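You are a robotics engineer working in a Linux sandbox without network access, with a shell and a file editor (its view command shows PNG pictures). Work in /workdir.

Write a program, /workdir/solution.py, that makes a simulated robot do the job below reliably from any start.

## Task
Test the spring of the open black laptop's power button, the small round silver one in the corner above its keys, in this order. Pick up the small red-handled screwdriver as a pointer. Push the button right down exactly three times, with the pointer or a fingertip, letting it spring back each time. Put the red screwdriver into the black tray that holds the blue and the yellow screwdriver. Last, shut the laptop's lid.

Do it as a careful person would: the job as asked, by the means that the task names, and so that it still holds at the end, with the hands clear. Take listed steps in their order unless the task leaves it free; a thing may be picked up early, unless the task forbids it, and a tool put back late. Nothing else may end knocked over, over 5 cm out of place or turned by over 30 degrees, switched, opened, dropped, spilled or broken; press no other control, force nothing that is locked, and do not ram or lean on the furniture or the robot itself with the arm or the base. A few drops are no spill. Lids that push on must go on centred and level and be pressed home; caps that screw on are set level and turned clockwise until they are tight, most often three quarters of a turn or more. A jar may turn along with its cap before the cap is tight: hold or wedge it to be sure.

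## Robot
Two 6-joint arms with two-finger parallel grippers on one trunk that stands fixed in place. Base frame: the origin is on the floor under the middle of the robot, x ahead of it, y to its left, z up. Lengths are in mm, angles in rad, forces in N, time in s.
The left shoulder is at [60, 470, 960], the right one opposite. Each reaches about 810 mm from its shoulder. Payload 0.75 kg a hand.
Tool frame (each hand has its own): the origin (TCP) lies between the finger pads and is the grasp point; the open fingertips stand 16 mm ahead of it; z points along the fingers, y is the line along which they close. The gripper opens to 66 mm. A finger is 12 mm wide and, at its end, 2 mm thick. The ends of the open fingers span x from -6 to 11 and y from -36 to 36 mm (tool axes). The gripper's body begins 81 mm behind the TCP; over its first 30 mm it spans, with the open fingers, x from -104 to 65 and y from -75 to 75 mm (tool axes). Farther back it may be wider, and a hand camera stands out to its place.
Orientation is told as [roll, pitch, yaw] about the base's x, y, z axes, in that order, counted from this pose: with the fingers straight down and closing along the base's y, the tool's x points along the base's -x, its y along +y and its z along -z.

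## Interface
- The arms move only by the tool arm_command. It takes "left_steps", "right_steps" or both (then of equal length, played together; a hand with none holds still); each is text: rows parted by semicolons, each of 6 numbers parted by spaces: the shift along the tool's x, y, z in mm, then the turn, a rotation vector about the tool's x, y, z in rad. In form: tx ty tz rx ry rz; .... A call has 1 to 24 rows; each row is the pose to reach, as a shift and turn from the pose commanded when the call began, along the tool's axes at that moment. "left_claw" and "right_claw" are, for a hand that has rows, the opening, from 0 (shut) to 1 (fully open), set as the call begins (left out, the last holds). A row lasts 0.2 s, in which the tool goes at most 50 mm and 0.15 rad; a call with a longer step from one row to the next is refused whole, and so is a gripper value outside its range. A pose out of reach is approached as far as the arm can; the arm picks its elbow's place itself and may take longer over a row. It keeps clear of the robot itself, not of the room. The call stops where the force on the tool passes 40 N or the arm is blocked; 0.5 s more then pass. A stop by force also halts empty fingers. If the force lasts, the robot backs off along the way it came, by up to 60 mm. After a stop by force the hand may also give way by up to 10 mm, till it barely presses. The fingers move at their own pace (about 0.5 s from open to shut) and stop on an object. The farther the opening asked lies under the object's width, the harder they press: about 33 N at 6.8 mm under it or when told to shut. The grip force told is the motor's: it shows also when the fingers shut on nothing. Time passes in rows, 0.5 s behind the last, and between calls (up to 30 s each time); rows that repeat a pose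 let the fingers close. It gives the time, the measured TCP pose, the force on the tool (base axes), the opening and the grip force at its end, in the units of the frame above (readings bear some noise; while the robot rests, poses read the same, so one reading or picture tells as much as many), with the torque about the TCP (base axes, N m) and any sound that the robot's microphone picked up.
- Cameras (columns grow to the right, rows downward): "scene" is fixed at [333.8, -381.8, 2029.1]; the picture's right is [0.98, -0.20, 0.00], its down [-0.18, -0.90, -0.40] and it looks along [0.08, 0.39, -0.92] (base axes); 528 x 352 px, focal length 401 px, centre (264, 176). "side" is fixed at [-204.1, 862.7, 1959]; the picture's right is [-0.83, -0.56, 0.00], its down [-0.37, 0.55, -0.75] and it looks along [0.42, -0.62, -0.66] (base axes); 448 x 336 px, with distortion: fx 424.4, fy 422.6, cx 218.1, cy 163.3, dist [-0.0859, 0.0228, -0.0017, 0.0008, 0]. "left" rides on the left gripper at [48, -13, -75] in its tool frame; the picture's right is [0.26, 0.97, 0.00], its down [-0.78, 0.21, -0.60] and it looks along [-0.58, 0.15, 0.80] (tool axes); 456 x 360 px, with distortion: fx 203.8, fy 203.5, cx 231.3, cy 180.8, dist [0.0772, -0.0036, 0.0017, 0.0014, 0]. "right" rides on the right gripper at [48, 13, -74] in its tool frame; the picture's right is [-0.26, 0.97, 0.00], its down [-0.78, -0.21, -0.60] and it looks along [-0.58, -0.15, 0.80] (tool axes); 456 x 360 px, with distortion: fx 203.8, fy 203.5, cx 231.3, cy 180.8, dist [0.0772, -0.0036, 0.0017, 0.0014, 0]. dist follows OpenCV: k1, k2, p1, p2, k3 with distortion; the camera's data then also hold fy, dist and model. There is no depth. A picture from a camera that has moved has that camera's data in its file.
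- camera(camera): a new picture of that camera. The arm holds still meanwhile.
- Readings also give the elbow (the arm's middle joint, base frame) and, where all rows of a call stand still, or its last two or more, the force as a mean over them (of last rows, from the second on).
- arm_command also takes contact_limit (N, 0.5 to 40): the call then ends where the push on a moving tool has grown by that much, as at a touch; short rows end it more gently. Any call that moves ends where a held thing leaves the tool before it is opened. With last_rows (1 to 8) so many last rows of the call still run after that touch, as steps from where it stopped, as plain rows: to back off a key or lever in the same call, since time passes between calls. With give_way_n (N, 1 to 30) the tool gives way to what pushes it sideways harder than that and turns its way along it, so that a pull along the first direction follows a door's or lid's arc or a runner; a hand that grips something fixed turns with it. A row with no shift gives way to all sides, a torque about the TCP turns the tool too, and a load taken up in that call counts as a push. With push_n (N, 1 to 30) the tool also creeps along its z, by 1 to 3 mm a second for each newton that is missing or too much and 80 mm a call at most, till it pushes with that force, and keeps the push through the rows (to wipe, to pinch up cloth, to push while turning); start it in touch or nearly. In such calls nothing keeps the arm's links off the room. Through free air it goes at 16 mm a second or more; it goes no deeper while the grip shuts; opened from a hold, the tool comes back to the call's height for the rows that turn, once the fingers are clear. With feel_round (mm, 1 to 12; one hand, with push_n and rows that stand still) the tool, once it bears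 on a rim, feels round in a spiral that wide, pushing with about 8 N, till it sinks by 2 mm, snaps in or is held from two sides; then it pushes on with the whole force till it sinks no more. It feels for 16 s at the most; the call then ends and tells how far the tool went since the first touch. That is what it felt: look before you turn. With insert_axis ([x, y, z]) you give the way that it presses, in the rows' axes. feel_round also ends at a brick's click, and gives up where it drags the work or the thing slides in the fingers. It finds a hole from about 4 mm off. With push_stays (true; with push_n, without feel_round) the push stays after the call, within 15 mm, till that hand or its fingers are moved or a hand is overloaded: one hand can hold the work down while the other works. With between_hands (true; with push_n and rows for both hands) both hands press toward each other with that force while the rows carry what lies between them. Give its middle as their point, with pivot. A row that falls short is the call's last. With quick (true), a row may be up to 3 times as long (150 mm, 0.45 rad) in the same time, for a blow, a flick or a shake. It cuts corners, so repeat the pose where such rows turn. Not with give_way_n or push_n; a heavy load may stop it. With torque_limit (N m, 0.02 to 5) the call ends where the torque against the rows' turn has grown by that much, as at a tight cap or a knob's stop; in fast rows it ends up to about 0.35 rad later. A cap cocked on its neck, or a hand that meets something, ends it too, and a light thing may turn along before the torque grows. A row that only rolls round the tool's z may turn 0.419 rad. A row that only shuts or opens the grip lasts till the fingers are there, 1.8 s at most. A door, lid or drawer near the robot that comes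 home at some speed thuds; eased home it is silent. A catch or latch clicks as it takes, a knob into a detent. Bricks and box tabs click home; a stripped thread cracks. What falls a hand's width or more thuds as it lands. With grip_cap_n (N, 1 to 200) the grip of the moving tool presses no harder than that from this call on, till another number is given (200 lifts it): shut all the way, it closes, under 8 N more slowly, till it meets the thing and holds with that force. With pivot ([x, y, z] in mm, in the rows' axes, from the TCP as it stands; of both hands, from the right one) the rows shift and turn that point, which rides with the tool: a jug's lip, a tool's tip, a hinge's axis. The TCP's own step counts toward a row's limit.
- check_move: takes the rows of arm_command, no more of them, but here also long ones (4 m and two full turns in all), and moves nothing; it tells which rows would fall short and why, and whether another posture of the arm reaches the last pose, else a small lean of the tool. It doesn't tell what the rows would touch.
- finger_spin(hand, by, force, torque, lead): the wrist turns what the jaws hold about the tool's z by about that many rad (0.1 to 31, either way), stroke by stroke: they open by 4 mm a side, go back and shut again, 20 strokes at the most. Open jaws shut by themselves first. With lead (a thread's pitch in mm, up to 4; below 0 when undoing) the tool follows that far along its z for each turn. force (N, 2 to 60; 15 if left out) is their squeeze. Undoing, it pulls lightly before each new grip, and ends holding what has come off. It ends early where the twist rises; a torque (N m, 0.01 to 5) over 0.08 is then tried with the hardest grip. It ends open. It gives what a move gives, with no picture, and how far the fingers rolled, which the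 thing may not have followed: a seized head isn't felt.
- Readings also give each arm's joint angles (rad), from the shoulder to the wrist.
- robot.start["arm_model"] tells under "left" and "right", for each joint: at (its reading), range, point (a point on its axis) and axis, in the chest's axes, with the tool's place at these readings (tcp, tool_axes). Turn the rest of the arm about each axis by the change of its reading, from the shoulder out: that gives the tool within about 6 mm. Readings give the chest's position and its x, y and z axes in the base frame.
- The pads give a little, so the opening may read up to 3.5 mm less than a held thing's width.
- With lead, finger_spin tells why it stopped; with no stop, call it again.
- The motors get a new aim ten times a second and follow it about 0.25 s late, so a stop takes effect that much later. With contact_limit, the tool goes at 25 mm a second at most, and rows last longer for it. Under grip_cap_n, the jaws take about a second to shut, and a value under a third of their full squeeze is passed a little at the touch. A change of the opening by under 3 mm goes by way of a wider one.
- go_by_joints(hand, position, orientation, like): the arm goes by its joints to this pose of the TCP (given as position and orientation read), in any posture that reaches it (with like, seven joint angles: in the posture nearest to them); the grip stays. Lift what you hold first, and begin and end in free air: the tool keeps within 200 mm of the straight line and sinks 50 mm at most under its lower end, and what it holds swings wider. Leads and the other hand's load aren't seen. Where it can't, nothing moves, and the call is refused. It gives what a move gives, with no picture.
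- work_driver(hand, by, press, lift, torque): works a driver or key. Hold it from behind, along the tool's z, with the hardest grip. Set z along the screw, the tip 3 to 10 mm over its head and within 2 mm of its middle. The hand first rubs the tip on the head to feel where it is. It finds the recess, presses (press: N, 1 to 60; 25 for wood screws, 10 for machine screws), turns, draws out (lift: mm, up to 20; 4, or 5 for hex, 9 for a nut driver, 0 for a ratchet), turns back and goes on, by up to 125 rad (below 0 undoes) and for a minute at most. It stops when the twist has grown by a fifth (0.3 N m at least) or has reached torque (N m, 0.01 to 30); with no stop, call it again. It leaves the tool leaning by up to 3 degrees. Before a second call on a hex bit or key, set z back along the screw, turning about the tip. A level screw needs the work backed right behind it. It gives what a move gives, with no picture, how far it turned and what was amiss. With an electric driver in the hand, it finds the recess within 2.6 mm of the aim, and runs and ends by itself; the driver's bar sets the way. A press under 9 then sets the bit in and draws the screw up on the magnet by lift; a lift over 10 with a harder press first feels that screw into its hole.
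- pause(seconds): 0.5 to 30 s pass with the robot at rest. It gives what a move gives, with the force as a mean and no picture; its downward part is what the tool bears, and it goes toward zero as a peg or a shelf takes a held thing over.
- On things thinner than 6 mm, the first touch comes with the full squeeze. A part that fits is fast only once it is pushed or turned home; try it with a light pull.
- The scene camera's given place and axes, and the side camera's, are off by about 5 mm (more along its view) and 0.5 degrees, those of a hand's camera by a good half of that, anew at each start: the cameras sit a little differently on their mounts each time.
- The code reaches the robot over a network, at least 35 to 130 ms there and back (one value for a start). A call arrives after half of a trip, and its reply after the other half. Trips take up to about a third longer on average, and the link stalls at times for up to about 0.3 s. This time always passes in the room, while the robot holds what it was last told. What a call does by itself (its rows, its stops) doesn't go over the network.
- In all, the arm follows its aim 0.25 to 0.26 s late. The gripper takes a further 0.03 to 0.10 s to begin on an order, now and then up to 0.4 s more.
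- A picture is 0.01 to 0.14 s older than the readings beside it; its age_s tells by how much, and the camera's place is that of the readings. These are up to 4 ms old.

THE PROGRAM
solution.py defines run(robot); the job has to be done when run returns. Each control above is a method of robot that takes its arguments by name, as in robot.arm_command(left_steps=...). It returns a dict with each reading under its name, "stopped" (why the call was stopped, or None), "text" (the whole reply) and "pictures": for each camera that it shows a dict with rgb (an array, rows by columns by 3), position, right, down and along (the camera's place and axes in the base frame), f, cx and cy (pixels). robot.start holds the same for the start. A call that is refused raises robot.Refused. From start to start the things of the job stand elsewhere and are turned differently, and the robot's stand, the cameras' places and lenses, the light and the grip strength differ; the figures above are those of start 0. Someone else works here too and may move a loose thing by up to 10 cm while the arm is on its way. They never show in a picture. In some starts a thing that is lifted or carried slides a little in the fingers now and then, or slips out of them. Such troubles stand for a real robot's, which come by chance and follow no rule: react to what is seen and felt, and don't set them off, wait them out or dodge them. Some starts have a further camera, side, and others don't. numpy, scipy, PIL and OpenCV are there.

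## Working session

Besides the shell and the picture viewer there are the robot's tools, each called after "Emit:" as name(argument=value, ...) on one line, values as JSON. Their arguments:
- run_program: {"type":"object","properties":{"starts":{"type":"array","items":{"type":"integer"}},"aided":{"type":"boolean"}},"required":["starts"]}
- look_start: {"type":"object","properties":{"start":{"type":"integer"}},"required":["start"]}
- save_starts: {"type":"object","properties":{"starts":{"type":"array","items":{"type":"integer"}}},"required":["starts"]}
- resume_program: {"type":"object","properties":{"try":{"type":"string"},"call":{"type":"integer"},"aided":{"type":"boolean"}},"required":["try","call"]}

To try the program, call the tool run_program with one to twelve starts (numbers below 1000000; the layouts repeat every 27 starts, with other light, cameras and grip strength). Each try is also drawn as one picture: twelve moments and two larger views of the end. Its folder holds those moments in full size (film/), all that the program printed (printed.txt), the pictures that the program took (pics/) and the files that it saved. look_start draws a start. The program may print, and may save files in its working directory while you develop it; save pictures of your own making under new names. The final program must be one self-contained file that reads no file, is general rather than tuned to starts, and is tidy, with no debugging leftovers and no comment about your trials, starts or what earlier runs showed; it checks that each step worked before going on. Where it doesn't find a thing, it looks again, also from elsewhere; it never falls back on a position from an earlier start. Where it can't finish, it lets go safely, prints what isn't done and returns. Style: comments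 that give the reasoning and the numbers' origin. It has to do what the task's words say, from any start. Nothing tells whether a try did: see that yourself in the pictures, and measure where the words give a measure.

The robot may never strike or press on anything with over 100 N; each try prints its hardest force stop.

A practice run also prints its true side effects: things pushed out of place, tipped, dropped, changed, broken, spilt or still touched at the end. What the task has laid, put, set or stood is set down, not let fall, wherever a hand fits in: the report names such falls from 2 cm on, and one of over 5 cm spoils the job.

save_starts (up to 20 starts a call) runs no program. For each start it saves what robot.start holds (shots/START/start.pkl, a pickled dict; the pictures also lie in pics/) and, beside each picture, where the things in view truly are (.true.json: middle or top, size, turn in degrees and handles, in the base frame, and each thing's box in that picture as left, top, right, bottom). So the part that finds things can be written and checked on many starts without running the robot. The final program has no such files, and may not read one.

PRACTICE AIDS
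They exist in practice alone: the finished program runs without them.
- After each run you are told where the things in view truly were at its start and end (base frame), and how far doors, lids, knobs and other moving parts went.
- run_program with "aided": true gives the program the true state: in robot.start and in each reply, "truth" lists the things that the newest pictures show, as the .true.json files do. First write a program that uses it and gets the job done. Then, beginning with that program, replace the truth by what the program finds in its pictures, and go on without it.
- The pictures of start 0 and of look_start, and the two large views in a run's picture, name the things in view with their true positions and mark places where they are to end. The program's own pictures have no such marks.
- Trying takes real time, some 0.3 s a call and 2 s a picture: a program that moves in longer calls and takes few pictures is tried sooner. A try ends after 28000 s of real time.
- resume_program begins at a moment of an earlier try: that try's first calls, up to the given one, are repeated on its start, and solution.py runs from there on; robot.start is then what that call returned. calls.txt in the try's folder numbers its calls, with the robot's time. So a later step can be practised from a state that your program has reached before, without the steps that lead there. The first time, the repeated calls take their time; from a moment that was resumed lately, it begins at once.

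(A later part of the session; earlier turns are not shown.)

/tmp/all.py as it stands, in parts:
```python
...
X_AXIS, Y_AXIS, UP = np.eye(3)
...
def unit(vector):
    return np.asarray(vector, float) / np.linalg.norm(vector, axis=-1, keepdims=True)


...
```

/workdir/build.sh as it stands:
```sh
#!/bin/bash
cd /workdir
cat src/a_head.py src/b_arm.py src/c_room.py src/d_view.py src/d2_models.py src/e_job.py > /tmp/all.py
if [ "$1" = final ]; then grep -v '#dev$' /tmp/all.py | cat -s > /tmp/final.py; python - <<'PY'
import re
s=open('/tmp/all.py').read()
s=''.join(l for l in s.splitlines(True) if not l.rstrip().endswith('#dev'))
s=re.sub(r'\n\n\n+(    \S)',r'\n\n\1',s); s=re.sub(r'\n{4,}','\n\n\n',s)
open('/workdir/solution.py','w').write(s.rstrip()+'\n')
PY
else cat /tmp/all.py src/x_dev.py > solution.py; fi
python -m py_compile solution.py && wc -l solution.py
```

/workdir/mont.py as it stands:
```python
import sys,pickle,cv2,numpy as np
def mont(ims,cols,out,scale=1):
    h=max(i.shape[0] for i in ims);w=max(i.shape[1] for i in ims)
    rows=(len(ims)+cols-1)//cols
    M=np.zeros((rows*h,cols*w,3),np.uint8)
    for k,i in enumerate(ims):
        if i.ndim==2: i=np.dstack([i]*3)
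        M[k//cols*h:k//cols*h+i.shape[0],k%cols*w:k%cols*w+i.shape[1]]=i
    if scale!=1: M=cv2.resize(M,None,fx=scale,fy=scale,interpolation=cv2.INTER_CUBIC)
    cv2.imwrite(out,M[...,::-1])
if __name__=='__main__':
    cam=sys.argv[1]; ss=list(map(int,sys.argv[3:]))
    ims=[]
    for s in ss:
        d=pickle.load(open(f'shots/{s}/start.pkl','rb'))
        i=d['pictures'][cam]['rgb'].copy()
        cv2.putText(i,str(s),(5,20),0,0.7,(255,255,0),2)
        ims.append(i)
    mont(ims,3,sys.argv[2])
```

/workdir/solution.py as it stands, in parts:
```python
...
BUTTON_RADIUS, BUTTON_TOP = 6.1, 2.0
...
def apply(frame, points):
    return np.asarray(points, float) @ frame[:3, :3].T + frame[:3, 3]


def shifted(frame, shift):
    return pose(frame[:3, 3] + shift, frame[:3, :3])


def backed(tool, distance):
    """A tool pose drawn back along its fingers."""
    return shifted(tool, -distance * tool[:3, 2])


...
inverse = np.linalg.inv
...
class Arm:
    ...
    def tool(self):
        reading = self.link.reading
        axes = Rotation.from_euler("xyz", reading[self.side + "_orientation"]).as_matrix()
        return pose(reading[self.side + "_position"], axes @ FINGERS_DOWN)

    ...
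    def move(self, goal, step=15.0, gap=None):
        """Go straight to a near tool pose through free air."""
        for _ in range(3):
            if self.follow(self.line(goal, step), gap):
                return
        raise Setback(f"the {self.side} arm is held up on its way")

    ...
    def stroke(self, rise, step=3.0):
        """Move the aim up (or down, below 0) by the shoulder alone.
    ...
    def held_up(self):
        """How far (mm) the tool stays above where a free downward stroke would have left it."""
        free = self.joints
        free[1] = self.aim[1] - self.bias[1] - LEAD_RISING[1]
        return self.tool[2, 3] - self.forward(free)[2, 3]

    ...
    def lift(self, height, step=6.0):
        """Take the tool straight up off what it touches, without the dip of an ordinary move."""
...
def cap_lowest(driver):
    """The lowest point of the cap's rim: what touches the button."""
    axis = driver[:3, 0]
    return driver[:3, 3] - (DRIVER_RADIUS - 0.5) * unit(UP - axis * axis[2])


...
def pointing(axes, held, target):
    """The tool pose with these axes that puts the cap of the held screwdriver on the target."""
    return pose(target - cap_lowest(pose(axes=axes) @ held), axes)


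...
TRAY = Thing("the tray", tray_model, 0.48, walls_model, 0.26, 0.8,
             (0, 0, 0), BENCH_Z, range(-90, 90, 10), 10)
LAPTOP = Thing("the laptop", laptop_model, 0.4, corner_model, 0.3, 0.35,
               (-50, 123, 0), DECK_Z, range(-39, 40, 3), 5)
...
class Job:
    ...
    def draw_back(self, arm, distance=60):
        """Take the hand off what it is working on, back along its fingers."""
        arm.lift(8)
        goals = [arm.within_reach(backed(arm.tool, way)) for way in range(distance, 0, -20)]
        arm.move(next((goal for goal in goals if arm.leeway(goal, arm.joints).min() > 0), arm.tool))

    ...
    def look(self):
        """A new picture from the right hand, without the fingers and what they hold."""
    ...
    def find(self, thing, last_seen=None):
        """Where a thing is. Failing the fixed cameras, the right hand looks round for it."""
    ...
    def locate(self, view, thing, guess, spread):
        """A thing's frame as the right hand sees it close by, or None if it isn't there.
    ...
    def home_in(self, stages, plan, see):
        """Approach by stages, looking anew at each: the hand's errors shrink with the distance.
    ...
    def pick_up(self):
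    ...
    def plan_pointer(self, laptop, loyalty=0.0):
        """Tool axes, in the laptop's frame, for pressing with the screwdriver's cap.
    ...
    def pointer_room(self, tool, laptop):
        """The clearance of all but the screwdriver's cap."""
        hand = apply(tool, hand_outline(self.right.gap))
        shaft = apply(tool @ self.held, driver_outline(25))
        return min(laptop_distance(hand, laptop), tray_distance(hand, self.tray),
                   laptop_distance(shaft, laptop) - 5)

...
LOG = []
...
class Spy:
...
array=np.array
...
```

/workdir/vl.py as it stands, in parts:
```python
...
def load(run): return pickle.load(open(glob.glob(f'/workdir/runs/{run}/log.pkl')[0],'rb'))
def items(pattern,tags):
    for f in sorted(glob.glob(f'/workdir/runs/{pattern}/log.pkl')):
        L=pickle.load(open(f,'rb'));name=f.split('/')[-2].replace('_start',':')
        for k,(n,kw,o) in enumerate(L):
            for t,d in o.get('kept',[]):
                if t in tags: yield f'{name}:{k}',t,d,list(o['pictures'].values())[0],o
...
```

View /workdir/runs/022_start0/film.png

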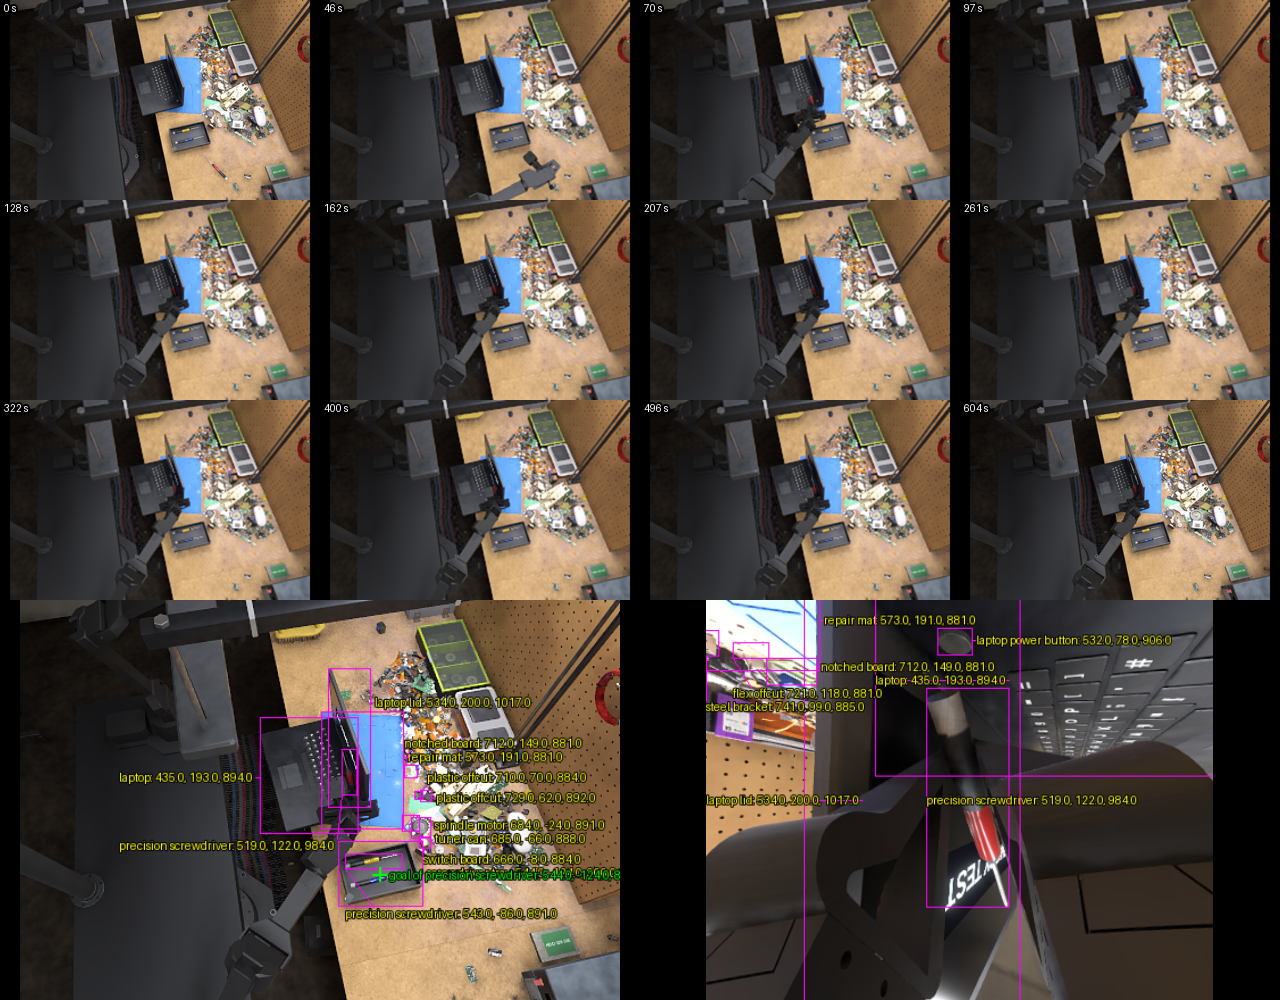

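```bash
cd /workdir && ls -la --time-style=full-iso runs/022_start0 | head -12; export OMP_NUM_THREADS=1 OPENBLAS_NUM_THREADS=1; cat > t21.py <<'E'
from vl import *
# force reading against the shoulder's lead
for f in sorted(glob.glob('runs/02[12]*/log.pkl')):
    L=pickle.load(open(f,'rb')); rows=[]
    for n,kw,o in L:
        if n=='arm_command' and 'snap' in o and 'right_steps' in kw:
            aim=o['snap']['arms']['right'][0]; q=np.delete(o['right_joint angles'],2)
            p=np.array(o['right_position']); r=p-[60,-470,960]; ax=np.cross(UP,unit(r*(1,1,0)))
            tq=(np.cross(r/1000,o['right_force'])+o['right_torque'])@ax
            rows.append((aim[1]-q[1],tq,np.hypot(*r[:2])))
    rows=np.array(rows); A=np.c_[rows[:,0],np.ones(len(rows))]; c=np.linalg.lstsq(A,rows[:,1],rcond=None)[0]
    print(f,c,np.std(A@c-rows[:,1]),rows[:,2].min(),rows[:,2].max())
E
python t21.py
```

```text
total 1492
drwxr-xr-x  4 agent agent    4096 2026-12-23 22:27:41.058905842 +0000 .
drwxr-xr-x 50 agent agent    4096 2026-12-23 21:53:30.778997918 +0000 ..
-rw-r--r--  1 agent agent    8525 1970-01-01 00:00:00.000000000 +0000 calls.txt
drwxr-xr-x  2 agent agent    4096 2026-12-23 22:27:41.018905844 +0000 film
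-rw-r--r--  1 agent agent 1394677 1970-01-01 00:00:00.000000000 +0000 film.png
-rw-r--r--  1 agent agent   10403 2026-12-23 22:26:32.524462967 +0000 notes.txt
drwxr-xr-x  2 agent agent    4096 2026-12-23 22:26:15.877959482 +0000 pics
-rw-r--r--  1 agent agent    8418 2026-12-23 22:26:48.366908208 +0000 printed.txt
-rw-r--r--  1 agent agent   75379 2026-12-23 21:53:30.787142486 +0000 solution.py
runs/021_start0/log.pkl [-72.75  -1.02] 2.4948427334416725 245.0081631293129 722.9752001279159
runs/021_start12/log.pkl [-106.4    -1.54] 2.043747569989629 248.200503625597 589.1989901552786
runs/021_start2/log.pkl [-122.09   -2.07] 1.4811883326577102 246.3016443306865 619.182081459081
runs/021_start7/log.pkl [-99.76  -1.53] 1.5556113895654924 246.20008123475506 548.0097535628357
```

```bash
cd /workdir && for r in runs/020_* runs/021_*; do echo $r $(stat -c %y $r/solution.py | cut -c12-19) $(stat -c %y $r/notes.txt | cut -c12-19) $(stat -c %y $r/film/* | head -1 | cut -c12-19); done; cat > dev/click2.py <<'E'
def experiment(job):
    arm=job.right; seen=job.laptop; axes=job.plan_pointer(seen); aim=np.array([0.,-0.5])
    def plan(distance):
        attitude = seen[:3, :3] @ axes if distance else arm.tool[:3, :3]
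        return backed(pointing(attitude, job.held, apply(seen, (*aim, BUTTON_TOP + 10))), distance), None
    def see(view, distance):
        nonlocal seen
        l=job.locate(view,LAPTOP,seen,3+.08*distance)
        if l is not None: seen=l
        return l is not None
    def cap(): return apply(inverse(seen), cap_lowest(arm.tool @ job.held)) - BUTTON_TOP * UP
    job.home_in([(110,30)],plan,see); axes=job.plan_pointer(seen,3.)
    job.home_in([(90, 15), (50, 9), (20, 5), (0, 2.5)],plan,see)
    k_=110e3/arm.lever**2; print("lever",arm.lever,"N/mm",k_)
    for k in range(30):
        force,step=[(2.5,4),(2.5,9),(3.5,4),(3.5,9),(4.5,4),(4.5,9)][k%6]
        c0=cap(); n=job.link.clicks; g0=job.held.copy()
        arm.stroke(arm.held_up()-c0[2]-force/k_,step=step); h1=arm.held_up(); n1=job.link.clicks-n; c1=cap()
        arm.lift(12,step=60); n3=job.link.clicks-n-n1; c2=cap()
        arm.move(plan(0)[0],step=10)
        if not see(job.look(),0): print("lost"); break
        print("%2d force %.1f step %2d from %s: clicks %d %d  push %.1f at %s lifted %s swing %.1f grip %s room %.1f"%(k,force,step,c0,n1,n3,h1*k_,c1,c2,57.3*(job.held[2,0]-g0[2,0]),job.held[:3,3],job.pointer_room(shifted(arm.tool,-cap()[2]*UP),seen)), "***" if n1+n3!=1 else "")
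        if job.pointer_room(shifted(arm.tool,-cap()[2]*UP),seen)<1: break
    job.draw_back(arm,100)
def run(robot):
    robot=Spy(robot); job=Job(robot); robot.job=job
    try:
        job.laptop=job.find(LAPTOP); job.tray=job.find(TRAY)
        for _ in range(4):
            try: job.pick_up(); experiment(job); break
            except Setback as s: print(s); job.draw_back(job.right)
    except Exception: traceback.print_exc(file=__import__("sys").stdout)
    pickle.dump([(n,k,{a:b for a,b in o.items() if a!='pictures'}) for n,k,o in LOG], open("log2.pkl", "wb"))
E
./build.sh && cat dev/click2.py >> solution.py && python -m py_compile solution.py
```

```text
runs/020_start0 21:16:30 21:24:17 00:00:00
runs/020_start16 21:15:53 21:23:15 00:00:00
runs/020_start6 21:15:53 21:24:15 00:00:00
runs/020_start7 21:15:53 21:20:08 00:00:00
runs/020_start8 21:15:52 21:24:26 00:00:00
runs/020_start9 21:16:27 21:23:21 00:00:00
runs/021_start0 21:44:14 21:50:45 00:00:00
runs/021_start12 21:44:14 21:51:04 00:00:00
runs/021_start2 21:44:13 21:50:52 00:00:00
runs/021_start7 21:44:14 21:51:43 00:00:00
1434 solution.py
```

Emit:
run_program(starts=[0,7,9,2], aided=true)

```text
start 0: the program ran to its end; ended at 297 s after 161 calls; force stops 0; side effects: driver red is still touched; picture: runs/023_start0/film.png
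truly, at the start (base frame, mm): precision screwdriver middle [631.0, -293.0, 887.0], turned -150.0 degrees; screwdriver tray top [544.0, -124.0, 884.0], turned 95.0 degrees; laptop lid middle [533.0, 200.0, 1017.0], turned to 85.3 degrees (shut 0.0, open 120.0); edge connector strip middle [498.0, 391.0, 881.0], turned -114.0 degrees; scrubbing brush middle [497.0, 700.0, 922.0], turned 0.0 degrees; memory board middle [589.0, 441.0, 881.0], turned 2.0 degrees; laptop middle [434.0, 193.0, 894.0], turned -86.0 degrees; plastic offcut middle [453.0, -174.0, 922.0], turned 40.0 degrees; coax socket middle [638.0, 420.0, 885.0], turned -76.0 degrees
truly, at the end (base frame, mm): precision screwdriver middle [484.0, 72.0, 1019.0], turned 178.0 degrees; laptop power button middle [530.0, 77.0, 906.0], slid to -0.0 (shut 0.0, open 1.0); screwdriver tray top [544.0, -124.0, 884.0], turned 95.0 degrees; laptop lid middle [533.0, 200.0, 1017.0], turned to 85.1 degrees (shut 0.0, open 120.0); precision screwdriver middle [543.0, -86.0, 891.0], turned 92.0 degrees; screwdriver tray middle [544.0, -124.0, 900.0], turned 91.0 degrees; precision screwdriver middle [544.0, -138.0, 891.0], turned 92.0 degrees; laptop middle [434.0, 194.0, 894.0], turned -86.0 degrees; plastic offcut middle [453.0, -174.0, 922.0], turned 40.0 degrees; switch board middle [665.0, -8.0, 884.0], turned -146.0 degrees; repair mat middle [573.0, 191.0, 881.0], turned -106.0 degrees; spindle motor middle [684.0, -24.0, 891.0], turned -90.0 degrees; board fragment middle [667.0, -93.0, 896.0], turned 131.0 degrees; tuner can middle [685.0, -66.0, 888.0], turned -86.0 degrees; plastic offcut middle [710.0, 70.0, 884.0], turned -89.0 degrees; shielded socket middle [727.0, 72.0, 895.0], turned -134.0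 degrees
truly, parts that move: laptop lid turns from 0 (shut) to 120 (open) degrees: 85.3 at the start, 85.1 to 85.3 on the way, 85.1 at the end; disk eraser switch turns from -22 (shut) to 22 (open) degrees: -22 at the start, -22 to -22 on the way, -22 at the end; erase button slides from 0 (shut) to 3 (open) mm: -0 at the start, -0 to -0 on the way, -0 at the end; laptop power button slides from 0 (shut) to 1 (open) mm: -0 at the start, -0 to 1.1 on the way, -0 at the end
1 at [-0.1  0.6 -2. ] lifted [-0.7 -0.8  7.9] swing 0.5 grip [33.7  2.4 10.3] room 8.1 
10 force 4.5 step  4 from [-2.2 -3.1 10.7]: clicks 1 0  push 3.0 at [-1.9 -1.  -1.2] lifted [-0.7 -2.4 12.2] swing 2.3 grip [33.6  1.9  8.9] room 7.7 
11 force 4.5 step  9 from [-0. -1. 12.]: clicks 1 0  push 3.1 at [-1.   1.1 -1.4] lifted [ 0.4  0.2 15.2] swing 1.7 grip [33.3  2.1  7.9] room 5.3 
12 force 2.5 step  4 from [ 1.6  0.9 14.2]: clicks 1 0  push 2.4 at [ 0.4  0.1 -1.5] lifted [ 0.8 -1.1  9.5] swing 0.4 grip [33.1  2.   7.7] room 6.1 
13 force 2.5 step  9 from [-0.1 -0.7  8.8]: clicks 1 0  push 2.1 at [-1.6  0.4 -1.4] lifted [-0.   0.1 15.1] swing -0.2 grip [33.4  1.9  7.7] room 7.8 
14 force 3.5 step  4 from [-0.8 -1.1 12.5]: clicks 1 0  push 3.1 at [-1.6 -1.8 -1.8] lifted [-1.  -2.5  9.4] swing 1.6 grip [33.2  2.2  6.8] room 5.4 
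15 force 3.5 step  9 from [ 0.6 -1.7  9.6]: clicks 1 0  push 2.3 at [-0.6  0.3 -1.5] lifted [ 1.8  0.7 17. ] swing 0.4 grip [33.8  2.   6.3] room 6.8 
16 force 4.5 step  4 from [-0.5 -0.2  8.3]: clicks 1 0  push 4.1 at [-1.1 -0.4 -2. ] lifted [-0.  -1.7 12.4] swing 1.2 grip [33.   2.   5.7] room 6.5 
17 force 4.5 step  9 from [ 0.2 -0.9 13.2]: clicks 1 0  push 3.5 at [ 0.2 -0.  -1.6] lifted [ 1.8 -0.3 15.5] swing 0.9 grip [33.1  1.9  5.2] room 4.9 
18 force 2.5 step  4 from [ 1.1 -1.4  9.6]: clicks 1 0  push 2.7 at [-0.1 -1.7 -1.6] lifted [-0.3 -1.8  7.9] swing 1.3 grip [32.7  2.   4.5] room 6.4 
19 force 2.5 step  9 from [-0.6 -1.3 10.8]: clicks 1 0  push 1.4 at [-1.6 -0.8 -1.7] lifted [-0.3 -1.2  9.9] swing -1.4 grip [32.9  1.9  5.3] room 7.9 
20 force 3.5 step  4 from [-1.7 -0.4 14.4]: clicks 1 0  push 2.5 at [-2.1  0.7 -0.9] lifted [-1.3  0.2 13.4] swing 1.7 grip [32.9  2.1  4.2] room 5.2 
21 force 3.5 step  9 from [-0.6 -1.5  7.2]: clicks 1 0  push 2.8 at [-0.4 -1.2 -1.3] lifted [ 0.5 -1.5 11.2] swing 0.2 grip [32.8  2.2  4.1] room 4.3 
22 force 4.5 step  4 from [ 0.9 -0.4 12. ]: clicks 1 0  push 3.3 at [-0.3  0.9 -1.5] lifted [0.1 0.1 8.1] swing 0.7 grip [32.7  2.3  3.7] room 4.8 
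23 force 4.5 step  9 from [-1.6 -1.8  4.2]: clicks 1 0  push 3.6 at [-1.1 -1.7 -1.6] lifted [-0.9 -2.2 11.4] swing 1.4 grip [32.5  2.1  2.8] room 4.5 
24 force 2.5 step  4 from [-2.6 -1.8  9.7]: clicks 1 0  push 1.3 at [-2.6 -0.4 -0.7] lifted [-1.8 -0.3 13.7] swing 0.1 grip [32.3  2.2  2.8] room 1.8 
25 force 2.5 step  9 from [ 0.4 -0.8 12.4]: clicks 1 0  push 1.8 at [-0.3 -0.8 -0.5] lifted [ 0.9 -0.1  8.1] swing 0.1 grip [32.5  2.3  2.7] room 0.9

start 7: the program ran to its end; ended at 321 s after 165 calls; force stops 0; side effects: driver red is still touched; picture: runs/023_start7/film.png
truly, at the start (base frame, mm): precision screwdriver middle [576.0, -397.0, 887.0], turned -35.0 degrees; screwdriver tray top [432.0, -241.0, 884.0], turned -90.0 degrees; laptop lid middle [433.0, 50.0, 1017.0], turned to 85.3 degrees (shut 0.0, open 120.0); scrubbing brush middle [397.0, 550.0, 922.0], turned 0.0 degrees; vice jaw middle [310.0, 740.0, 950.0], slid to 0.0 (shut 0.0, open 80.0); precision screwdriver middle [430.0, -279.0, 891.0], turned -93.0 degrees; vice screw bar middle [235.0, 740.0, 926.0], turned to 0.0 degrees (shut 0.0, open -200.0); edge connector strip middle [398.0, 241.0, 881.0], turned -114.0 degrees; screwdriver tray middle [432.0, -241.0, 900.0], turned -93.0 degrees; memory board middle [489.0, 291.0, 881.0], turned 2.0 degrees; precision screwdriver middle [433.0, -227.0, 891.0], turned -93.0 degrees; board fragment middle [600.0, -550.0, 884.0], turned -90.0 degrees; plastic offcut middle [527.0, -199.0, 922.0], turned -145.0 degrees; board fragment middle [567.0, -243.0, 896.0], turned 131.0 degrees; antenna lead middle [363.0, -142.0, 868.0]; antenna lead middle [342.0, -137.0, 870.0]
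truly, at the end (base frame, mm): precision screwdriver middle [396.0, -111.0, 1041.0], turned -165.0 degrees; screwdriver tray top [432.0, -241.0, 884.0], turned -90.0 degrees; laptop lid middle [433.0, 50.0, 1017.0], turned to 85.1 degrees (shut 0.0, open 120.0); antenna lead middle [363.0, -142.0, 868.0]; screwdriver tray middle [432.0, -241.0, 900.0], turned -93.0 degrees; precision screwdriver middle [433.0, -227.0, 891.0], turned -93.0 degrees; plastic offcut middle [527.0, -199.0, 922.0], turned -145.0 degrees; precision screwdriver middle [430.0, -279.0, 891.0], turned -93.0 degrees; switch board middle [565.0, -158.0, 884.0], turned -146.0 degrees; spindle motor middle [584.0, -174.0, 891.0], turned -90.0 degrees; board fragment middle [567.0, -243.0, 896.0], turned 131.0 degrees; laptop middle [334.0, 44.0, 894.0], turned -86.0 degrees; tuner can middle [585.0, -216.0, 888.0], turned -86.0 degrees; repair mat middle [472.0, 41.0, 881.0], turned -106.0 degrees; plastic offcut middle [610.0, -80.0, 884.0], turned -89.0 degrees; sleeve offcut middle [565.0, 8.0, 884.0], turned -38.0 degrees
truly, parts that move: laptop lid turns from 0 (shut) to 120 (open) degrees: 85.3 at the start, 85.1 to 85.3 on the way, 85.1 at the end; vice jaw slides from 0 (shut) to 80 (open) mm: 0 at the start, 0 to 0 on the way, 0 at the end; vice screw bar turns from 0 (shut) to -200 (open) degrees: 0 at the start, 0 to 0 on the way, 0 at the end; disk eraser switch turns from -22 (shut) to 22 (open) degrees: -22 at the start, -22 to -22 on the way, -22 at the end; laptop power button slides from 0 (shut) to 1 (open) mm: -0 at the start, -0 to 1.1 on the way, -0 at the end
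[-1.  -2.6 -0.7] lifted [ 0.3 -2.8 11.3] swing 0.3 grip [38.7  1.1 13.7] room 7.3 
13 force 2.5 step  9 from [-0.3 -0.8 11.9]: clicks 1 0  push 2.3 at [-1.6 -1.  -0.7] lifted [-1.1 -0.9 11.2] swing -0.2 grip [38.9  1.2 14. ] room 8.1 
14 force 3.5 step  4 from [-1.4  0.9 10.8]: clicks 1 0  push 2.1 at [-0.3  2.  -1. ] lifted [ 0.7  2.2 11.2] swing -0.1 grip [39.   1.5 14.2] room 6.7 
15 force 3.5 step  9 from [ 0.  -0.5 12. ]: clicks 1 0  push 2.8 at [-0.6 -1.8 -0.9] lifted [ 0.2 -2.  12.6] swing 0.8 grip [38.7  1.3 13.7] room 7.2 
16 force 4.5 step  4 from [-0.5 -2.  10.8]: clicks 1 0  push 3.7 at [-1.4 -1.3 -1.3] lifted [-0.4 -0.9 10. ] swing 1.0 grip [38.7  0.9 13. ] room 6.9 
17 force 4.5 step  9 from [-0.1 -2.  10.5]: clicks 1 0  push 3.7 at [-0.7 -1.8 -0.8] lifted [ 0.1 -1.6 12.4] swing 0.2 grip [38.7  1.2 13. ] room 7.6 
18 force 2.5 step  4 from [-1.3 -1.3 10.9]: clicks 1 0  push 1.7 at [-3.3 -0.6 -1. ] lifted [-2.7 -0.6 10.3] swing 0.2 grip [39.   1.1 12.9] room 7.2 
19 force 2.5 step  9 from [-0.9 -2.5  8.7]: clicks 1 0  push 1.4 at [-1.1 -1.8 -1.4] lifted [ 0.8 -1.3 12.6] swing -0.1 grip [38.2  1.  13.1] room 7.2 
20 force 3.5 step  4 from [-0.7  0.1  9.9]: clicks 1 0  push 2.9 at [-1.7  0.8 -1. ] lifted [-2.2  0.1 10.5] swing 0.2 grip [38.5  1.2 13. ] room 6.4 
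21 force 3.5 step  9 from [-0.1 -1.5 12.8]: clicks 1 0  push 2.1 at [-0.2 -0.1 -0.2] lifted [ 0.9 -0.6 12.3] swing 2.8 grip [39.8  1.2 11.2] room 8.0 
22 force 4.5 step  4 from [-2.1 -2.3  9.3]: clicks 1 0  push 3.2 at [-3.4 -1.  -1.4] lifted [-3.2 -0.9  6.9] swing 1.9 grip [39.7  1.2 10. ] room 6.1 
23 force 4.5 step  9 from [-0.7 -0.3 12.4]: clicks 1 0  push 2.7 at [ 0.2 -0.2 -1.2] lifted [ 0.5 -1.1 10.2] swing 1.8 grip [39.7  1.1  8.8] room 6.5 
24 force 2.5 step  4 from [-1.5 -3.3  9.8]: clicks 1 0  push 1.8 at [-1.8 -2.7 -0.9] lifted [-1.7 -2.8 10.2] swing 0.3 grip [39.5  1.1  8.7] room 5.9 
25 force 2.5 step  9 from [-1.3 -2.   9.1]: clicks 1 0  push 1.2 at [-0.6 -0.7 -0.6] lifted [ 0.9 -0.6 11.3] swing -0.2 grip [39.5  1.1  8.9] room 6.4 
26 force 3.5 step  4 from [-1.3  0.6 11. ]: clicks 1 0  push 2.7 at [-2.8  1.  -1.1] lifted [-2.4  0.9  8.7] swing 1.3 grip [39.2  1.1  8. ] room 4.1 
27 force 3.5 step  9 from [-0.1 -2.1 10.8]: clicks 1 0  push 0.9 at [ 0.8 -0.  -1.1] lifted [2.1 0.1 8.7] swing 1.6 grip [38.7  1.3  7. ] room 1.4 
28 force 4.5 step  4 from [-0.4 -1.   9.5]: clicks 1 0  push 3.8 at [-1.7 -1.3 -0.7] lifted [-1.9 -1.4  7.7] swing 1.8 grip [38.7  1.1  5.8] room 0.0

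start 9: the program ran to its end; ended at 265 s after 133 calls; force stops 0; side effects: driver red is still touched; picture: runs/023_start9/film.png
truly, at the start (base frame, mm): precision screwdriver middle [460.0, -433.0, 887.0], turned -123.0 degrees; screwdriver tray top [482.0, -241.0, 884.0], turned -90.0 degrees; laptop lid middle [483.0, 50.0, 1017.0], turned to 85.3 degrees (shut 0.0, open 120.0); scrubbing brush middle [447.0, 550.0, 922.0], turned 0.0 degrees; vice jaw middle [360.0, 740.0, 950.0], slid to 0.0 (shut 0.0, open 80.0); vice screw bar middle [285.0, 740.0, 926.0], turned to 0.0 degrees (shut 0.0, open -200.0); precision screwdriver middle [480.0, -279.0, 891.0], turned -93.0 degrees; screwdriver tray middle [482.0, -241.0, 900.0], turned -93.0 degrees; spray bottle trigger middle [595.0, 748.0, 1105.0], turned to -0.0 degrees (shut 0.0, open 20.0); memory board middle [539.0, 291.0, 881.0], turned 2.0 degrees; precision screwdriver middle [483.0, -227.0, 891.0], turned -93.0 degrees
truly, at the end (base frame, mm): precision screwdriver middle [438.0, -92.0, 1032.0], turned 165.0 degrees; laptop power button middle [479.0, -73.0, 906.0], slid to -0.0 (shut 0.0, open 1.0); screwdriver tray top [482.0, -241.0, 884.0], turned -90.0 degrees; laptop lid middle [483.0, 50.0, 1017.0], turned to 85.1 degrees (shut 0.0, open 120.0); antenna lead middle [413.0, -142.0, 868.0]; antenna lead middle [392.0, -137.0, 870.0]; screwdriver tray middle [482.0, -241.0, 900.0], turned -93.0 degrees; precision screwdriver middle [483.0, -227.0, 891.0], turned -93.0 degrees; plastic offcut middle [577.0, -199.0, 922.0], turned -145.0 degrees; precision screwdriver middle [480.0, -279.0, 891.0], turned -93.0 degrees; laptop middle [384.0, 43.0, 894.0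], turned -86.0 degrees; switch board middle [615.0, -158.0, 884.0], turned -146.0 degrees; spindle motor middle [634.0, -174.0, 891.0], turned -90.0 degrees; repair mat middle [522.0, 41.0, 881.0], turned -106.0 degrees; board fragment middle [617.0, -243.0, 896.0], turned 131.0 degrees; tuner can middle [635.0, -216.0, 888.0], turned -86.0 degrees
truly, parts that move: laptop lid turns from 0 (shut) to 120 (open) degrees: 85.3 at the start, 85.1 to 85.3 on the way, 85.1 at the end; vice jaw slides from 0 (shut) to 80 (open) mm: 0 at the start, 0 to 0 on the way, 0 at the end; vice screw bar turns from 0 (shut) to -200 (open) degrees: 0 at the start, 0 to 0 on the way, 0 at the end; spray bottle trigger turns from 0 (shut) to 20 (open) degrees: -0 at the start, -0 to -0 on the way, -0 at the end; disk eraser switch turns from -22 (shut) to 22 (open) degrees: -22 at the start, -22 to -22 on the way, -22 at the end; laptop power button slides from 0 (shut) to 1 (open) mm: -0 at the start, -0 to 1.1 on the way, -0 at the end
 at [-1.4 -1.8 -1.8] lifted [-1.2 -1.8 10.5] swing -0.1 grip [36.5 -1.2  9.6] room 8.6 
 8 force 3.5 step  4 from [ 0.2 -0.4 10.9]: clicks 1 0  push 1.9 at [ 1.3  0.  -2. ] lifted [ 0.5  1.4 11.6] swing 0.1 grip [36.9 -1.2  9.5] room 9.5 
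 9 force 3.5 step  9 from [-0.7 -0.7 10.2]: clicks 1 0  push 2.7 at [-1.1 -2.5 -2.1] lifted [-1.1 -2.3  8.6] swing 1.4 grip [36.5 -1.1  8.6] room 9.5 
10 force 4.5 step  4 from [-1.  -2.7 10.7]: clicks 1 0  push 2.2 at [ 0.8 -0.8 -2.2] lifted [0.3 0.3 8.5] swing 2.8 grip [36.4 -1.1  6.7] room 7.7 
11 force 4.5 step  9 from [ 0.2 -2.1  9.8]: clicks 1 0  push 3.7 at [ 0.2 -3.1 -2.5] lifted [-0.1 -2.9  6.7] swing 2.7 grip [36.2 -1.3  5. ] room 9.8 
12 force 2.5 step  4 from [-2.7 -2.8  9.5]: clicks 1 0  push 1.1 at [-0.9 -2.7 -1. ] lifted [-0.2 -1.8 10.1] swing 0.2 grip [36.4 -1.2  4.8] room 7.1 
13 force 2.5 step  9 from [-0.1 -1.1 11.8]: clicks 1 0  push 1.5 at [ 0.8 -0.8 -1.3] lifted [ 1.8 -0.2  7.6] swing 0.0 grip [36.1 -1.2  4.8] room 6.3 
14 force 3.5 step  4 from [ 0.7 -0.3  8.1]: clicks 1 0  push 3.1 at [-0.2 -1.1 -1.7] lifted [-0.3 -0.6  6.6] swing 0.0 grip [36.3 -1.3  4.7] room 7.4 
15 force 3.5 step  9 from [-0.4 -1.7  7.6]: clicks 1 0  push 2.6 at [ 1.6 -3.8 -1.6] lifted [ 1.3 -2.1  9.7] swing 0.4 grip [36.2 -1.   4.5] room 5.5 
16 force 4.5 step  4 from [ 1.1 -1.6 11.3]: clicks 1 0  push 4.0 at [-0.8 -1.4 -2.4] lifted [-1.7 -1.2 10.2] swing 1.8 grip [35.8 -0.9  3.4] room 6.7 
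17 force 4.5 step  9 from [-0.7 -1.2 11.4]: clicks 1 0  push 2.7 at [ 0.9 -1.2 -2.1] lifted [ 0.4 -1.1  9.5] swing 2.0 grip [35.9 -1.3  2. ] room 5.3 
18 force 2.5 step  4 from [-1.5 -1.8 11.3]: clicks 1 0  push 2.2 at [-2.4 -2.6 -1.3] lifted [-2.2 -2.2 10.5] swing 0.3 grip [35.8 -1.1  1.8] room 4.2 
19 force 2.5 step  9 from [-1.9 -1.8 10.9]: clicks 1 0  push 1.4 at [-1.2 -1.2 -0.6] lifted [-0.4  0.5 13.8] swing -0.2 grip [35.8 -0.8  2. ] room 3.6 
20 force 3.5 step  4 from [-0.3  0.2 11.5]: clicks 1 0  push 3.3 at [-1.7 -1.8 -1.5] lifted [-0.8 -0.8 10.7] swing 0.1 grip [35.6 -0.8  1.9] room 4.7 
21 force 3.5 step  9 from [-2.4  0.7 10.7]: clicks 1 0  push 2.9 at [-3.1 -0.3 -1.3] lifted [-2.3  0.8  7.3] swing 0.3 grip [35.6 -0.9  1.8] room 4.0 
22 force 4.5 step  4 from [-1.2 -0.3  8.6]: clicks 1 0  push 2.5 at [ 0.3 -0.5 -1.7] lifted [1.3 0.7 7.8] swing 0.9 grip [35.5 -0.7  1.2] room 1.4 
23 force 4.5 step  9 from [-1.3 -1.3 10.6]: clicks 1 0  push 3.0 at [-0.9 -2.3 -2.5] lifted [-1.4 -1.9  5.8] swing 3.8 grip [34.5 -0.9 -1.1] room -1.8

start 2: the program ran to its end; ended at 293 s after 156 calls; force stops 0; side effects: jack socket t43 tipped; driver red is still touched; picture: runs/023_start2/film.png
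truly, at the start (base frame, mm): precision screwdriver middle [557.0, -410.0, 887.0], turned 110.0 degrees; screwdriver tray top [436.0, -208.0, 884.0], turned 72.0 degrees; laptop lid middle [483.0, 100.0, 1017.0], turned to 85.3 degrees (shut 0.0, open 120.0); scrubbing brush middle [447.0, 600.0, 922.0], turned 0.0 degrees; plastic offcut middle [333.0, -219.0, 922.0], turned 17.0 degrees; vice jaw middle [360.0, 790.0, 950.0], slid to 0.0 (shut 0.0, open 80.0); precision screwdriver middle [431.0, -221.0, 891.0], turned 69.0 degrees; memory board middle [539.0, 341.0, 881.0], turned 2.0 degrees; vice screw bar middle [285.0, 790.0, 926.0], turned to 0.0 degrees (shut 0.0, open -200.0); screwdriver tray middle [436.0, -208.0, 900.0], turned 69.0 degrees; coax socket middle [588.0, 320.0, 885.0], turned -76.0 degrees; precision screwdriver middle [450.0, -173.0, 891.0], turned 69.0 degrees; coax socket middle [610.0, 338.0, 885.0], turned -38.0 degrees; coax socket middle [603.0, 299.0, 885.0], turned -76.0 degrees; coax socket middle [618.0, 319.0, 885.0], turned -22.0 degrees; board fragment middle [650.0, -500.0, 884.0], turned -90.0 degrees
truly, at the end (base frame, mm): precision screwdriver middle [463.0, -77.0, 1036.0], turned 174.0 degrees; laptop power button middle [495.0, -19.0, 906.0], slid to -0.0 (shut 0.0, open 1.0); screwdriver tray top [436.0, -208.0, 884.0], turned 72.0 degrees; laptop lid middle [493.0, 104.0, 1017.0], turned to 85.7 degrees (shut 0.0, open 120.0); precision screwdriver middle [450.0, -173.0, 891.0], turned 69.0 degrees; antenna lead middle [415.0, -88.0, 868.0]; screwdriver tray middle [436.0, -208.0, 900.0], turned 69.0 degrees; precision screwdriver middle [431.0, -221.0, 891.0], turned 69.0 degrees; switch board middle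 [618.0, -107.0, 884.0], turned -146.0 degrees; plastic offcut middle [333.0, -219.0, 922.0], turned 17.0 degrees; spindle motor middle [634.0, -124.0, 891.0], turned -90.0 degrees; board fragment middle [617.0, -193.0, 896.0], turned 131.0 degrees; tuner can middle [635.0, -166.0, 888.0], turned -86.0 degrees; laptop middle [393.0, 92.0, 894.0], turned -83.0 degrees; repair mat middle [525.0, 92.0, 881.0], turned -105.0 degrees; plastic offcut middle [660.0, -30.0, 884.0], turned -89.0 degrees
truly, parts that move: laptop lid turns from 0 (shut) to 120 (open) degrees: 85.3 at the start, 85.2 to 85.7 on the way, 85.7 at the end; vice jaw slides from 0 (shut) to 80 (open) mm: 0 at the start, 0 to 0 on the way, 0 at the end; vice screw bar turns from 0 (shut) to -200 (open) degrees: 0 at the start, 0 to 0 on the way, 0 at the end; disk eraser switch turns from -22 (shut) to 22 (open) degrees: -22 at the start, -22 to -22 on the way, -22 at the end; laptop power button slides from 0 (shut) to 1 (open) mm: -0 at the start, -0 to 1.1 on the way, -0 at the end
 -1.1 -1.3] lifted [-0.4 -1.2 10.2] swing -0.0 grip [36.2 -3.4 11.2] room 9.2 
14 force 3.5 step  4 from [-1.3 -2.3 10.8]: clicks 1 0  push 2.0 at [ 0.4 -2.2 -1.4] lifted [-0.4 -1.5  9.6] swing 0.1 grip [36.5 -3.2 11.2] room 7.7 
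15 force 3.5 step  9 from [-0.3  0.7 11.9]: clicks 1 0  push 2.1 at [ 0.1  1.1 -1.4] lifted [-1.6  2.3  8.1] swing 0.1 grip [36.4 -3.3 11.1] room 7.9 
16 force 4.5 step  4 from [-1.3  1.1 10.4]: clicks 1 0  push 3.1 at [ 0.6  0.3 -1.4] lifted [-1.3 -0.2 10.5] swing -0.1 grip [36.3 -3.1 11.2] room 8.5 
17 force 4.5 step  9 from [-1.9 -1.8 11. ]: clicks 1 0  push 2.3 at [-0.1 -1.2 -1.6] lifted [-0.8 -0.3  9.3] swing 0.1 grip [36.1 -3.3 11.1] room 7.9 
18 force 2.5 step  4 from [-1.3  0.1 10.5]: clicks 1 0  push 1.0 at [ 0.6 -0.2 -0.9] lifted [-0.2  2.1 17. ] swing 0.0 grip [36.5 -3.2 11.1] room 7.2 
19 force 2.5 step  9 from [-0.7 -0.6 11.9]: clicks 1 0  push 2.0 at [-0.2 -2.5 -1.7] lifted [-1.6 -1.5  9.7] swing 0.0 grip [36.6 -3.2 11.1] room 7.8 
20 force 3.5 step  4 from [-1.6 -1.6 11.8]: clicks 1 0  push 2.3 at [ 0.8 -2.  -1.4] lifted [-0.2 -2.1  8.3] swing -0.2 grip [36.5 -3.2 11.2] room 8.0 
21 force 3.5 step  9 from [-1.6 -1.8  8.7]: clicks 1 0  push 2.5 at [-0.6 -1.7 -1.8] lifted [-1.4 -0.8  7.4] swing 0.2 grip [36.4 -3.3 11.1] room 7.1 
22 force 4.5 step  4 from [-1.5  1.4 10.2]: clicks 1 0  push 2.9 at [ 1.2  0.4 -1.8] lifted [ 0.3  1.  12.3] swing 0.0 grip [36.6 -3.2 11.1] room 9.0 
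23 force 4.5 step  9 from [-2.6 -3.7  9.8]: clicks 1 0  push 3.3 at [-2.2 -4.6 -2. ] lifted [-2.3 -4.2  8.3] swing 0.5 grip [36.2 -3.2 10.8] room 6.6 
24 force 2.5 step  4 from [-1.1 -0.2  9.9]: clicks 1 0  push 0.5 at [ 0.6  1.4 -1.3] lifted [-0.3  1.4 12.6] swing 0.3 grip [36.4 -3.3 10.6] room 8.1 
25 force 2.5 step  9 from [-2.4 -0.9 13.5]: clicks 1 0  push 2.1 at [-0.8 -3.8 -1.4] lifted [-1.5 -3.4  8.7] swing -0.1 grip [36.4 -3.2 10.7] room 6.5 
26 force 3.5 step  4 from [-1.3  1.1 10.4]: clicks 1 0  push 1.9 at [ 0.9  1.4 -1.7] lifted [ 0.2  1.7 11.7] swing -0.0 grip [36.5 -3.2 10.7] room 7.6 
27 force 3.5 step  9 from [-1.9 -0.6 12. ]: clicks 1 0  push 3.1 at [-1.  -3.5 -1.9] lifted [-1.3 -3.5  6.6] swing 0.1 grip [36.2 -3.2 10.7] room 7.5 
28 force 4.5 step  4 from [-1.7 -1.6  9.1]: clicks 1 0  push 2.4 at [ 0.2 -0.5 -1.7] lifted [-0.4  0.7  8. ] swing -0.1 grip [36.4 -3.1 10.7] room 7.6 
29 force 4.5 step  9 from [-2.2 -2.3  5.1]: clicks 1 0  push 2.7 at [-0.5 -2.  -1.8] lifted [-1.4 -1.8  6.8] swing 0.7 grip [35.7 -3.4 10.2] room 5.4
```

```bash
cd /workdir && for r in runs/023_*; do echo $r $(head -1 $r/printed.txt) n=$(grep -c force $r/printed.txt); grep -F '***' $r/printed.txt | cut -c1-150; done; python - <<'E'
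import re,glob,numpy as np
rows=[]
for f in sorted(glob.glob('/workdir/runs/023_*/printed.txt')):
    for l in open(f):
        m=re.match(r' ?(\d+) force (\S+) step +(\d+).*clicks (\d) (\d)  push (\S+) at \[(.*?)\].*swing (\S+)',l)
        if m: rows.append([float(x) for x in (m[1],m[2],m[3],m[4],m[5],m[6],m[8])]+[float(x) for x in m[7].split()])
r=np.array(rows)
for F in (2.5,3.5,4.5):
    for st in (4,9):
        s=r[(r[:,1]==F)&(r[:,2]==st)]; print(F,st,len(s),'clicks',np.bincount((s[:,3]+s[:,4]).astype(int)),'push %.1f..%.1f'%(s[:,5].min(),s[:,5].max()),'swing mean %.2f max %.1f'%(s[:,6].mean(),s[:,6].max()),'at',s[:,7:].mean(0).round(1),s[:,7:].std(0).round(1))
E
head -8 runs/023_start2/printed.txt | cut -c1-170; python - <<'E'
import pickle,numpy as np
L=pickle.load(open('/workdir/runs/023_start2/log2.pkl','rb')); last=None
for k,(n,kw,o) in enumerate(L):
    for t in o.get('truth') or []:
        if t['name']=='laptop' and 'centre' in t:
            c=np.round(t['centre'])
            if last is None or np.abs(c-last).max()>1: print(k,n,c,t.get('yaw'),t.get('turn')); last=c
E
```

```text
runs/023_start0 lever 721.1011926213962 N/mm 0.21154377860997395 n=26
runs/023_start2 lever 616.250111561856 N/mm 0.28965342178120007 n=30
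runs/023_start7 lever 537.0163870870236 N/mm 0.3814324243914245 n=29
runs/023_start9 lever 575.0208778818383 N/mm 0.3326790544450746 n=24
2.5 4 19 clicks [ 0 19] push 0.5..2.7 swing mean 0.20 max 1.3 at [-0.5 -0.5 -1.3] [1.5 1.4 0.3]
2.5 9 19 clicks [ 0 19] push 1.2..2.6 swing mean -0.08 max 0.3 at [-0.7 -1.2 -1.3] [0.9 0.9 0.5]
3.5 4 18 clicks [ 0 18] push 1.8..3.3 swing mean 0.55 max 4.0 at [-0.7 -0.2 -1.4] [1.4 1.3 0.4]
3.5 9 18 clicks [ 0 18] push 0.9..3.4 swing mean 0.55 max 2.8 at [-0.8 -1.4 -1.5] [1.3 1.5 0.5]
4.5 4 18 clicks [ 0 18] push 2.2..4.1 swing mean 1.06 max 2.8 at [-0.3 -0.3 -1.6] [1.3 1.1 0.4]
4.5 9 17 clicks [ 0 17] push 2.3..4.0 swing mean 1.39 max 4.7 at [-0.4 -1.3 -1.7] [1.5 1.4 0.5]
lever 616.250111561856 N/mm 0.28965342178120007
 0 force 2.5 step  4 from [ 0.5 -0.   9.4]: clicks 1 0  push 1.3 at [ 1.8  1.1 -1.6] lifted [ 2.2  2.9 10.4] swing -0.0 grip [36.1 -2.8 11.6] room 9.8 
 1 force 2.5 step  9 from [-0.2  0.2  8.2]: clicks 1 0  push 1.9 at [ 0.1 -1.1 -1.6] lifted [ 0.1 -0.5  6.7] swing 0.1 grip [36.1 -3.  11.6] room 10.1 
 2 force 3.5 step  4 from [-0.5 -0.5  7.4]: clicks 1 0  push 2.2 at [ 0.6 -1.  -1.5] lifted [-0.1 -0.2 12.3] swing -0.0 grip [36.4 -3.  11.6] room 10.0 
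 3 force 3.5 step  9 from [-0.5 -1.3 10.5]: clicks 1 0  push 2.9 at [-1.8 -1.7 -1.7] lifted [-3.1 -1.3 11.1] swing 0.1 grip [35.9 -3.1 11.5] room 11.7 
 4 force 4.5 step  4 from [-2.7 -1.6 10.8]: clicks 1 0  push 2.6 at [-0.5 -1.2 -1.5] lifted [-1.5 -0.7 11.1] swing 0.1 grip [36.6 -3.  11.5] room 8.4 
 5 force 4.5 step  9 from [ 0.6 -0.3 11. ]: clicks 1 0  push 2.7 at [ 3.5  0.6 -1.9] lifted [ 2.8  1.8 12.6] swing -0.0 grip [36.3 -3.1 11.5] room 9.2 
 6 force 2.5 step  4 from [-0.3  1.2 10.8]: clicks 1 0  push 2.3 at [-1.8  0.6 -1.6] lifted [-2.5  1.   9.7] swing -0.0 grip [36.2 -3.2 11.5] room 11.1 
20 arm_command [384.  93. 894.] -86.0 None
105 arm_command [386.  93. 894.] -86.0 None
122 arm_command [388.  93. 894.] -85.0 None
136 arm_command [390.  92. 894.] -84.0 None
147 arm_command [392.  92. 894.] -84.0 None
```

```bash
cd /workdir && tail -22 runs/023_start2/notes.txt | cut -c1-200; head -30 runs/023_start2/notes.txt | cut -c1-160; grep -h "side effects" -r runs/*/printed.txt | sort | uniq -c | head
```

```text
[124]    locate the laptop 0.49 [490.7 -14.9 915.2] [2.4 2.9 3.4]
[125]    !! None ['heard: click']
[128]    held 0.53 [36.2 -3.2 10.8] [-0.4  1. ] [53. 53. 53.]
[128]    locate the laptop 0.49 [491.  -16.1 915.3] [2.4 3.1 3.1]
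[129]    !! None ['heard: click']
[133]    held 0.54 [36.4 -3.3 10.6] [-0.4  1.2] [54. 54. 54.]
[133]    locate the laptop 0.51 [493.1 -14.4 915.1] [2.4 3.  3.9]
[134]    !! None ['heard: click']
[137]    held 0.52 [36.4 -3.2 10.7] [-0.4  1.1] [52. 52. 52.]
[137]    locate the laptop 0.51 [493.7 -15.5 915.1] [2.4 3.1 3.7]
[138]    !! None ['heard: click']
[142]    held 0.53 [36.5 -3.2 10.7] [-0.4  1.1] [53. 53. 53.]
[142]    locate the laptop 0.51 [495.5 -14.  915.4] [2.4 2.9 4.3]
[143]    !! None ['heard: click']
[146]    held 0.52 [36.2 -3.2 10.7] [-0.3  1.2] [52. 52. 52.]
[146]    locate the laptop 0.48 [496.4 -14.  915.3] [2.4 2.9 4.5]
[147]    !! None ['heard: click']
[150]    held 0.49 [36.4 -3.1 10.7] [-0.3  1.1] [49. 49. 49.]
[150]    locate the laptop 0.42 [497.2 -14.6 915.2] [2.4 3.  4.4]
[151]    !! None ['heard: click']
[154]    held 0.54 [35.7 -3.4 10.2] [-0.4  1.8] [54. 54. 54.]
[154]    locate the laptop 0.50 [498.1 -14.6 915.5] [2.4 3.  4.6]
[2] find the laptop 0.58 [490.1 -29.3 905.1] 3.46
[4] find the tray 0.54 [ 443.6 -208.9  879.8] -20.07
[6] find the red screwdriver 0.68 [ 491.8 -445.2  886.4] 19.94
[6]    grip True (35.00 0 0 0 30.00 26.00)
[6] travel right 2 -83.63 [ 524.7 -433.3  996. ]
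[7] homing 100 t=41 at [ 524.4 -432.6  997.4] err [-0.3  0.7  1.4] ang 0.2 qerr [ 1 -1 -2  0  2 -3] bias [ 0  1  1  0 -1  1] F [-13.6, -1.1, -1.9] gap 66.0
[8]    locate the red screwdriver 0.72 [ 492.8 -431.2  885.3] [ 0.7  0.7 17.1]
[8]    grip True (35.00 0 0 0 30.00 24.57)
[8]    off 13.55
[9] homing 30 t=44 at [ 524.5 -421.8  925.4] err [-1.8 -0.9  0.8] ang 0.0 qerr [-2 -6  6  0  0 -1] bias [ 0  3 -2  0 -1  2] F [3.5, -0.7, 6.5] gap 30.0
[10]    locate the red screwdriver 0.63 [ 492.4 -433.3  885.2] [-0.5  0.8 16.6]
[10]    grip True (35.00 0 0 0 30.00 24.22)
[10]    off 2.52
[11] homing 12 t=46 at [ 524.9 -425.4  906.7] err [-1.1 -2.1  0.5] ang 0.5 qerr [-4  0 -2  0  9  1] bias [ 0  3 -1  0 -5  1] F [5.3, 2.3, 7.0] gap 30.0
[12]    locate the red screwdriver 0.58 [ 493.  -433.9  884.4] [-0.1  0.6 16.5]
[12]    grip True (35.00 0 0 0 30.00 23.64)
[12]    off 2.26
[14]    stroke 896.40 3.07 0 [12.2, 0.4, 14.5]
[15]    stroke 896.30 6.96 0 [-3.8, -2.3, 12.9]
[15] down t=50 at [ 526.4 -425.3  896.3] err [-0.1 -1.3  2.7] ang 0.2 qerr [-2 -2 -6  0 11 -7] bias [ 0  1  1  0 -7  1] F [-3.8, -2.3, 12.9] gap 30.0
[16] shut t=52 at [ 524.9 -419.7  896.1] err [-1.6  4.3  2.5] ang 0.8 qerr [ 7  0 -6  7 15 -7] bias [ 0  1  1  0 -7  1] F [-3.5, 1.4, 13.6] gap 11.7
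[18]    held 0.55 [34.9 -2.5 11.5] [-0.3  0.3] [55. 55.]
[18] pointer (64 25 -20 9.48)
[18] travel right 3 4.01 [ 441.4 -118.4 1000.4]
[20] homing 110 t=65 at [ 441.1 -121.   996.2] err [-0.3 -2.6 -4.2] ang 1.1 qerr [  0  -3   9  -9 -16   5] bias [ 0  2 -2  4 -1 -1] F [2.7, -0.8, 6.0] gap 12.0
[21]    held 0.58 [36.4 -3.  11.8] [-0.5 -0.3] [58. 59. 59.]
[21]    locate the laptop 0.47 [486.6 -15.2 918.3] [2.7 2.6 2. ]
[21]    off 17.55
[21] pointer (64 25 -20 10.37)
[22] homing 90 t=69 at [ 445.6  -91.1 1001.1] err [-0.4 -1.2 -3.9] ang 0.7 qerr [ 2  0  8  9 -9 -5] bias [-1  2 -5  0  3  1] F [-11.2, -10.7, 0.7] gap 12.0
```

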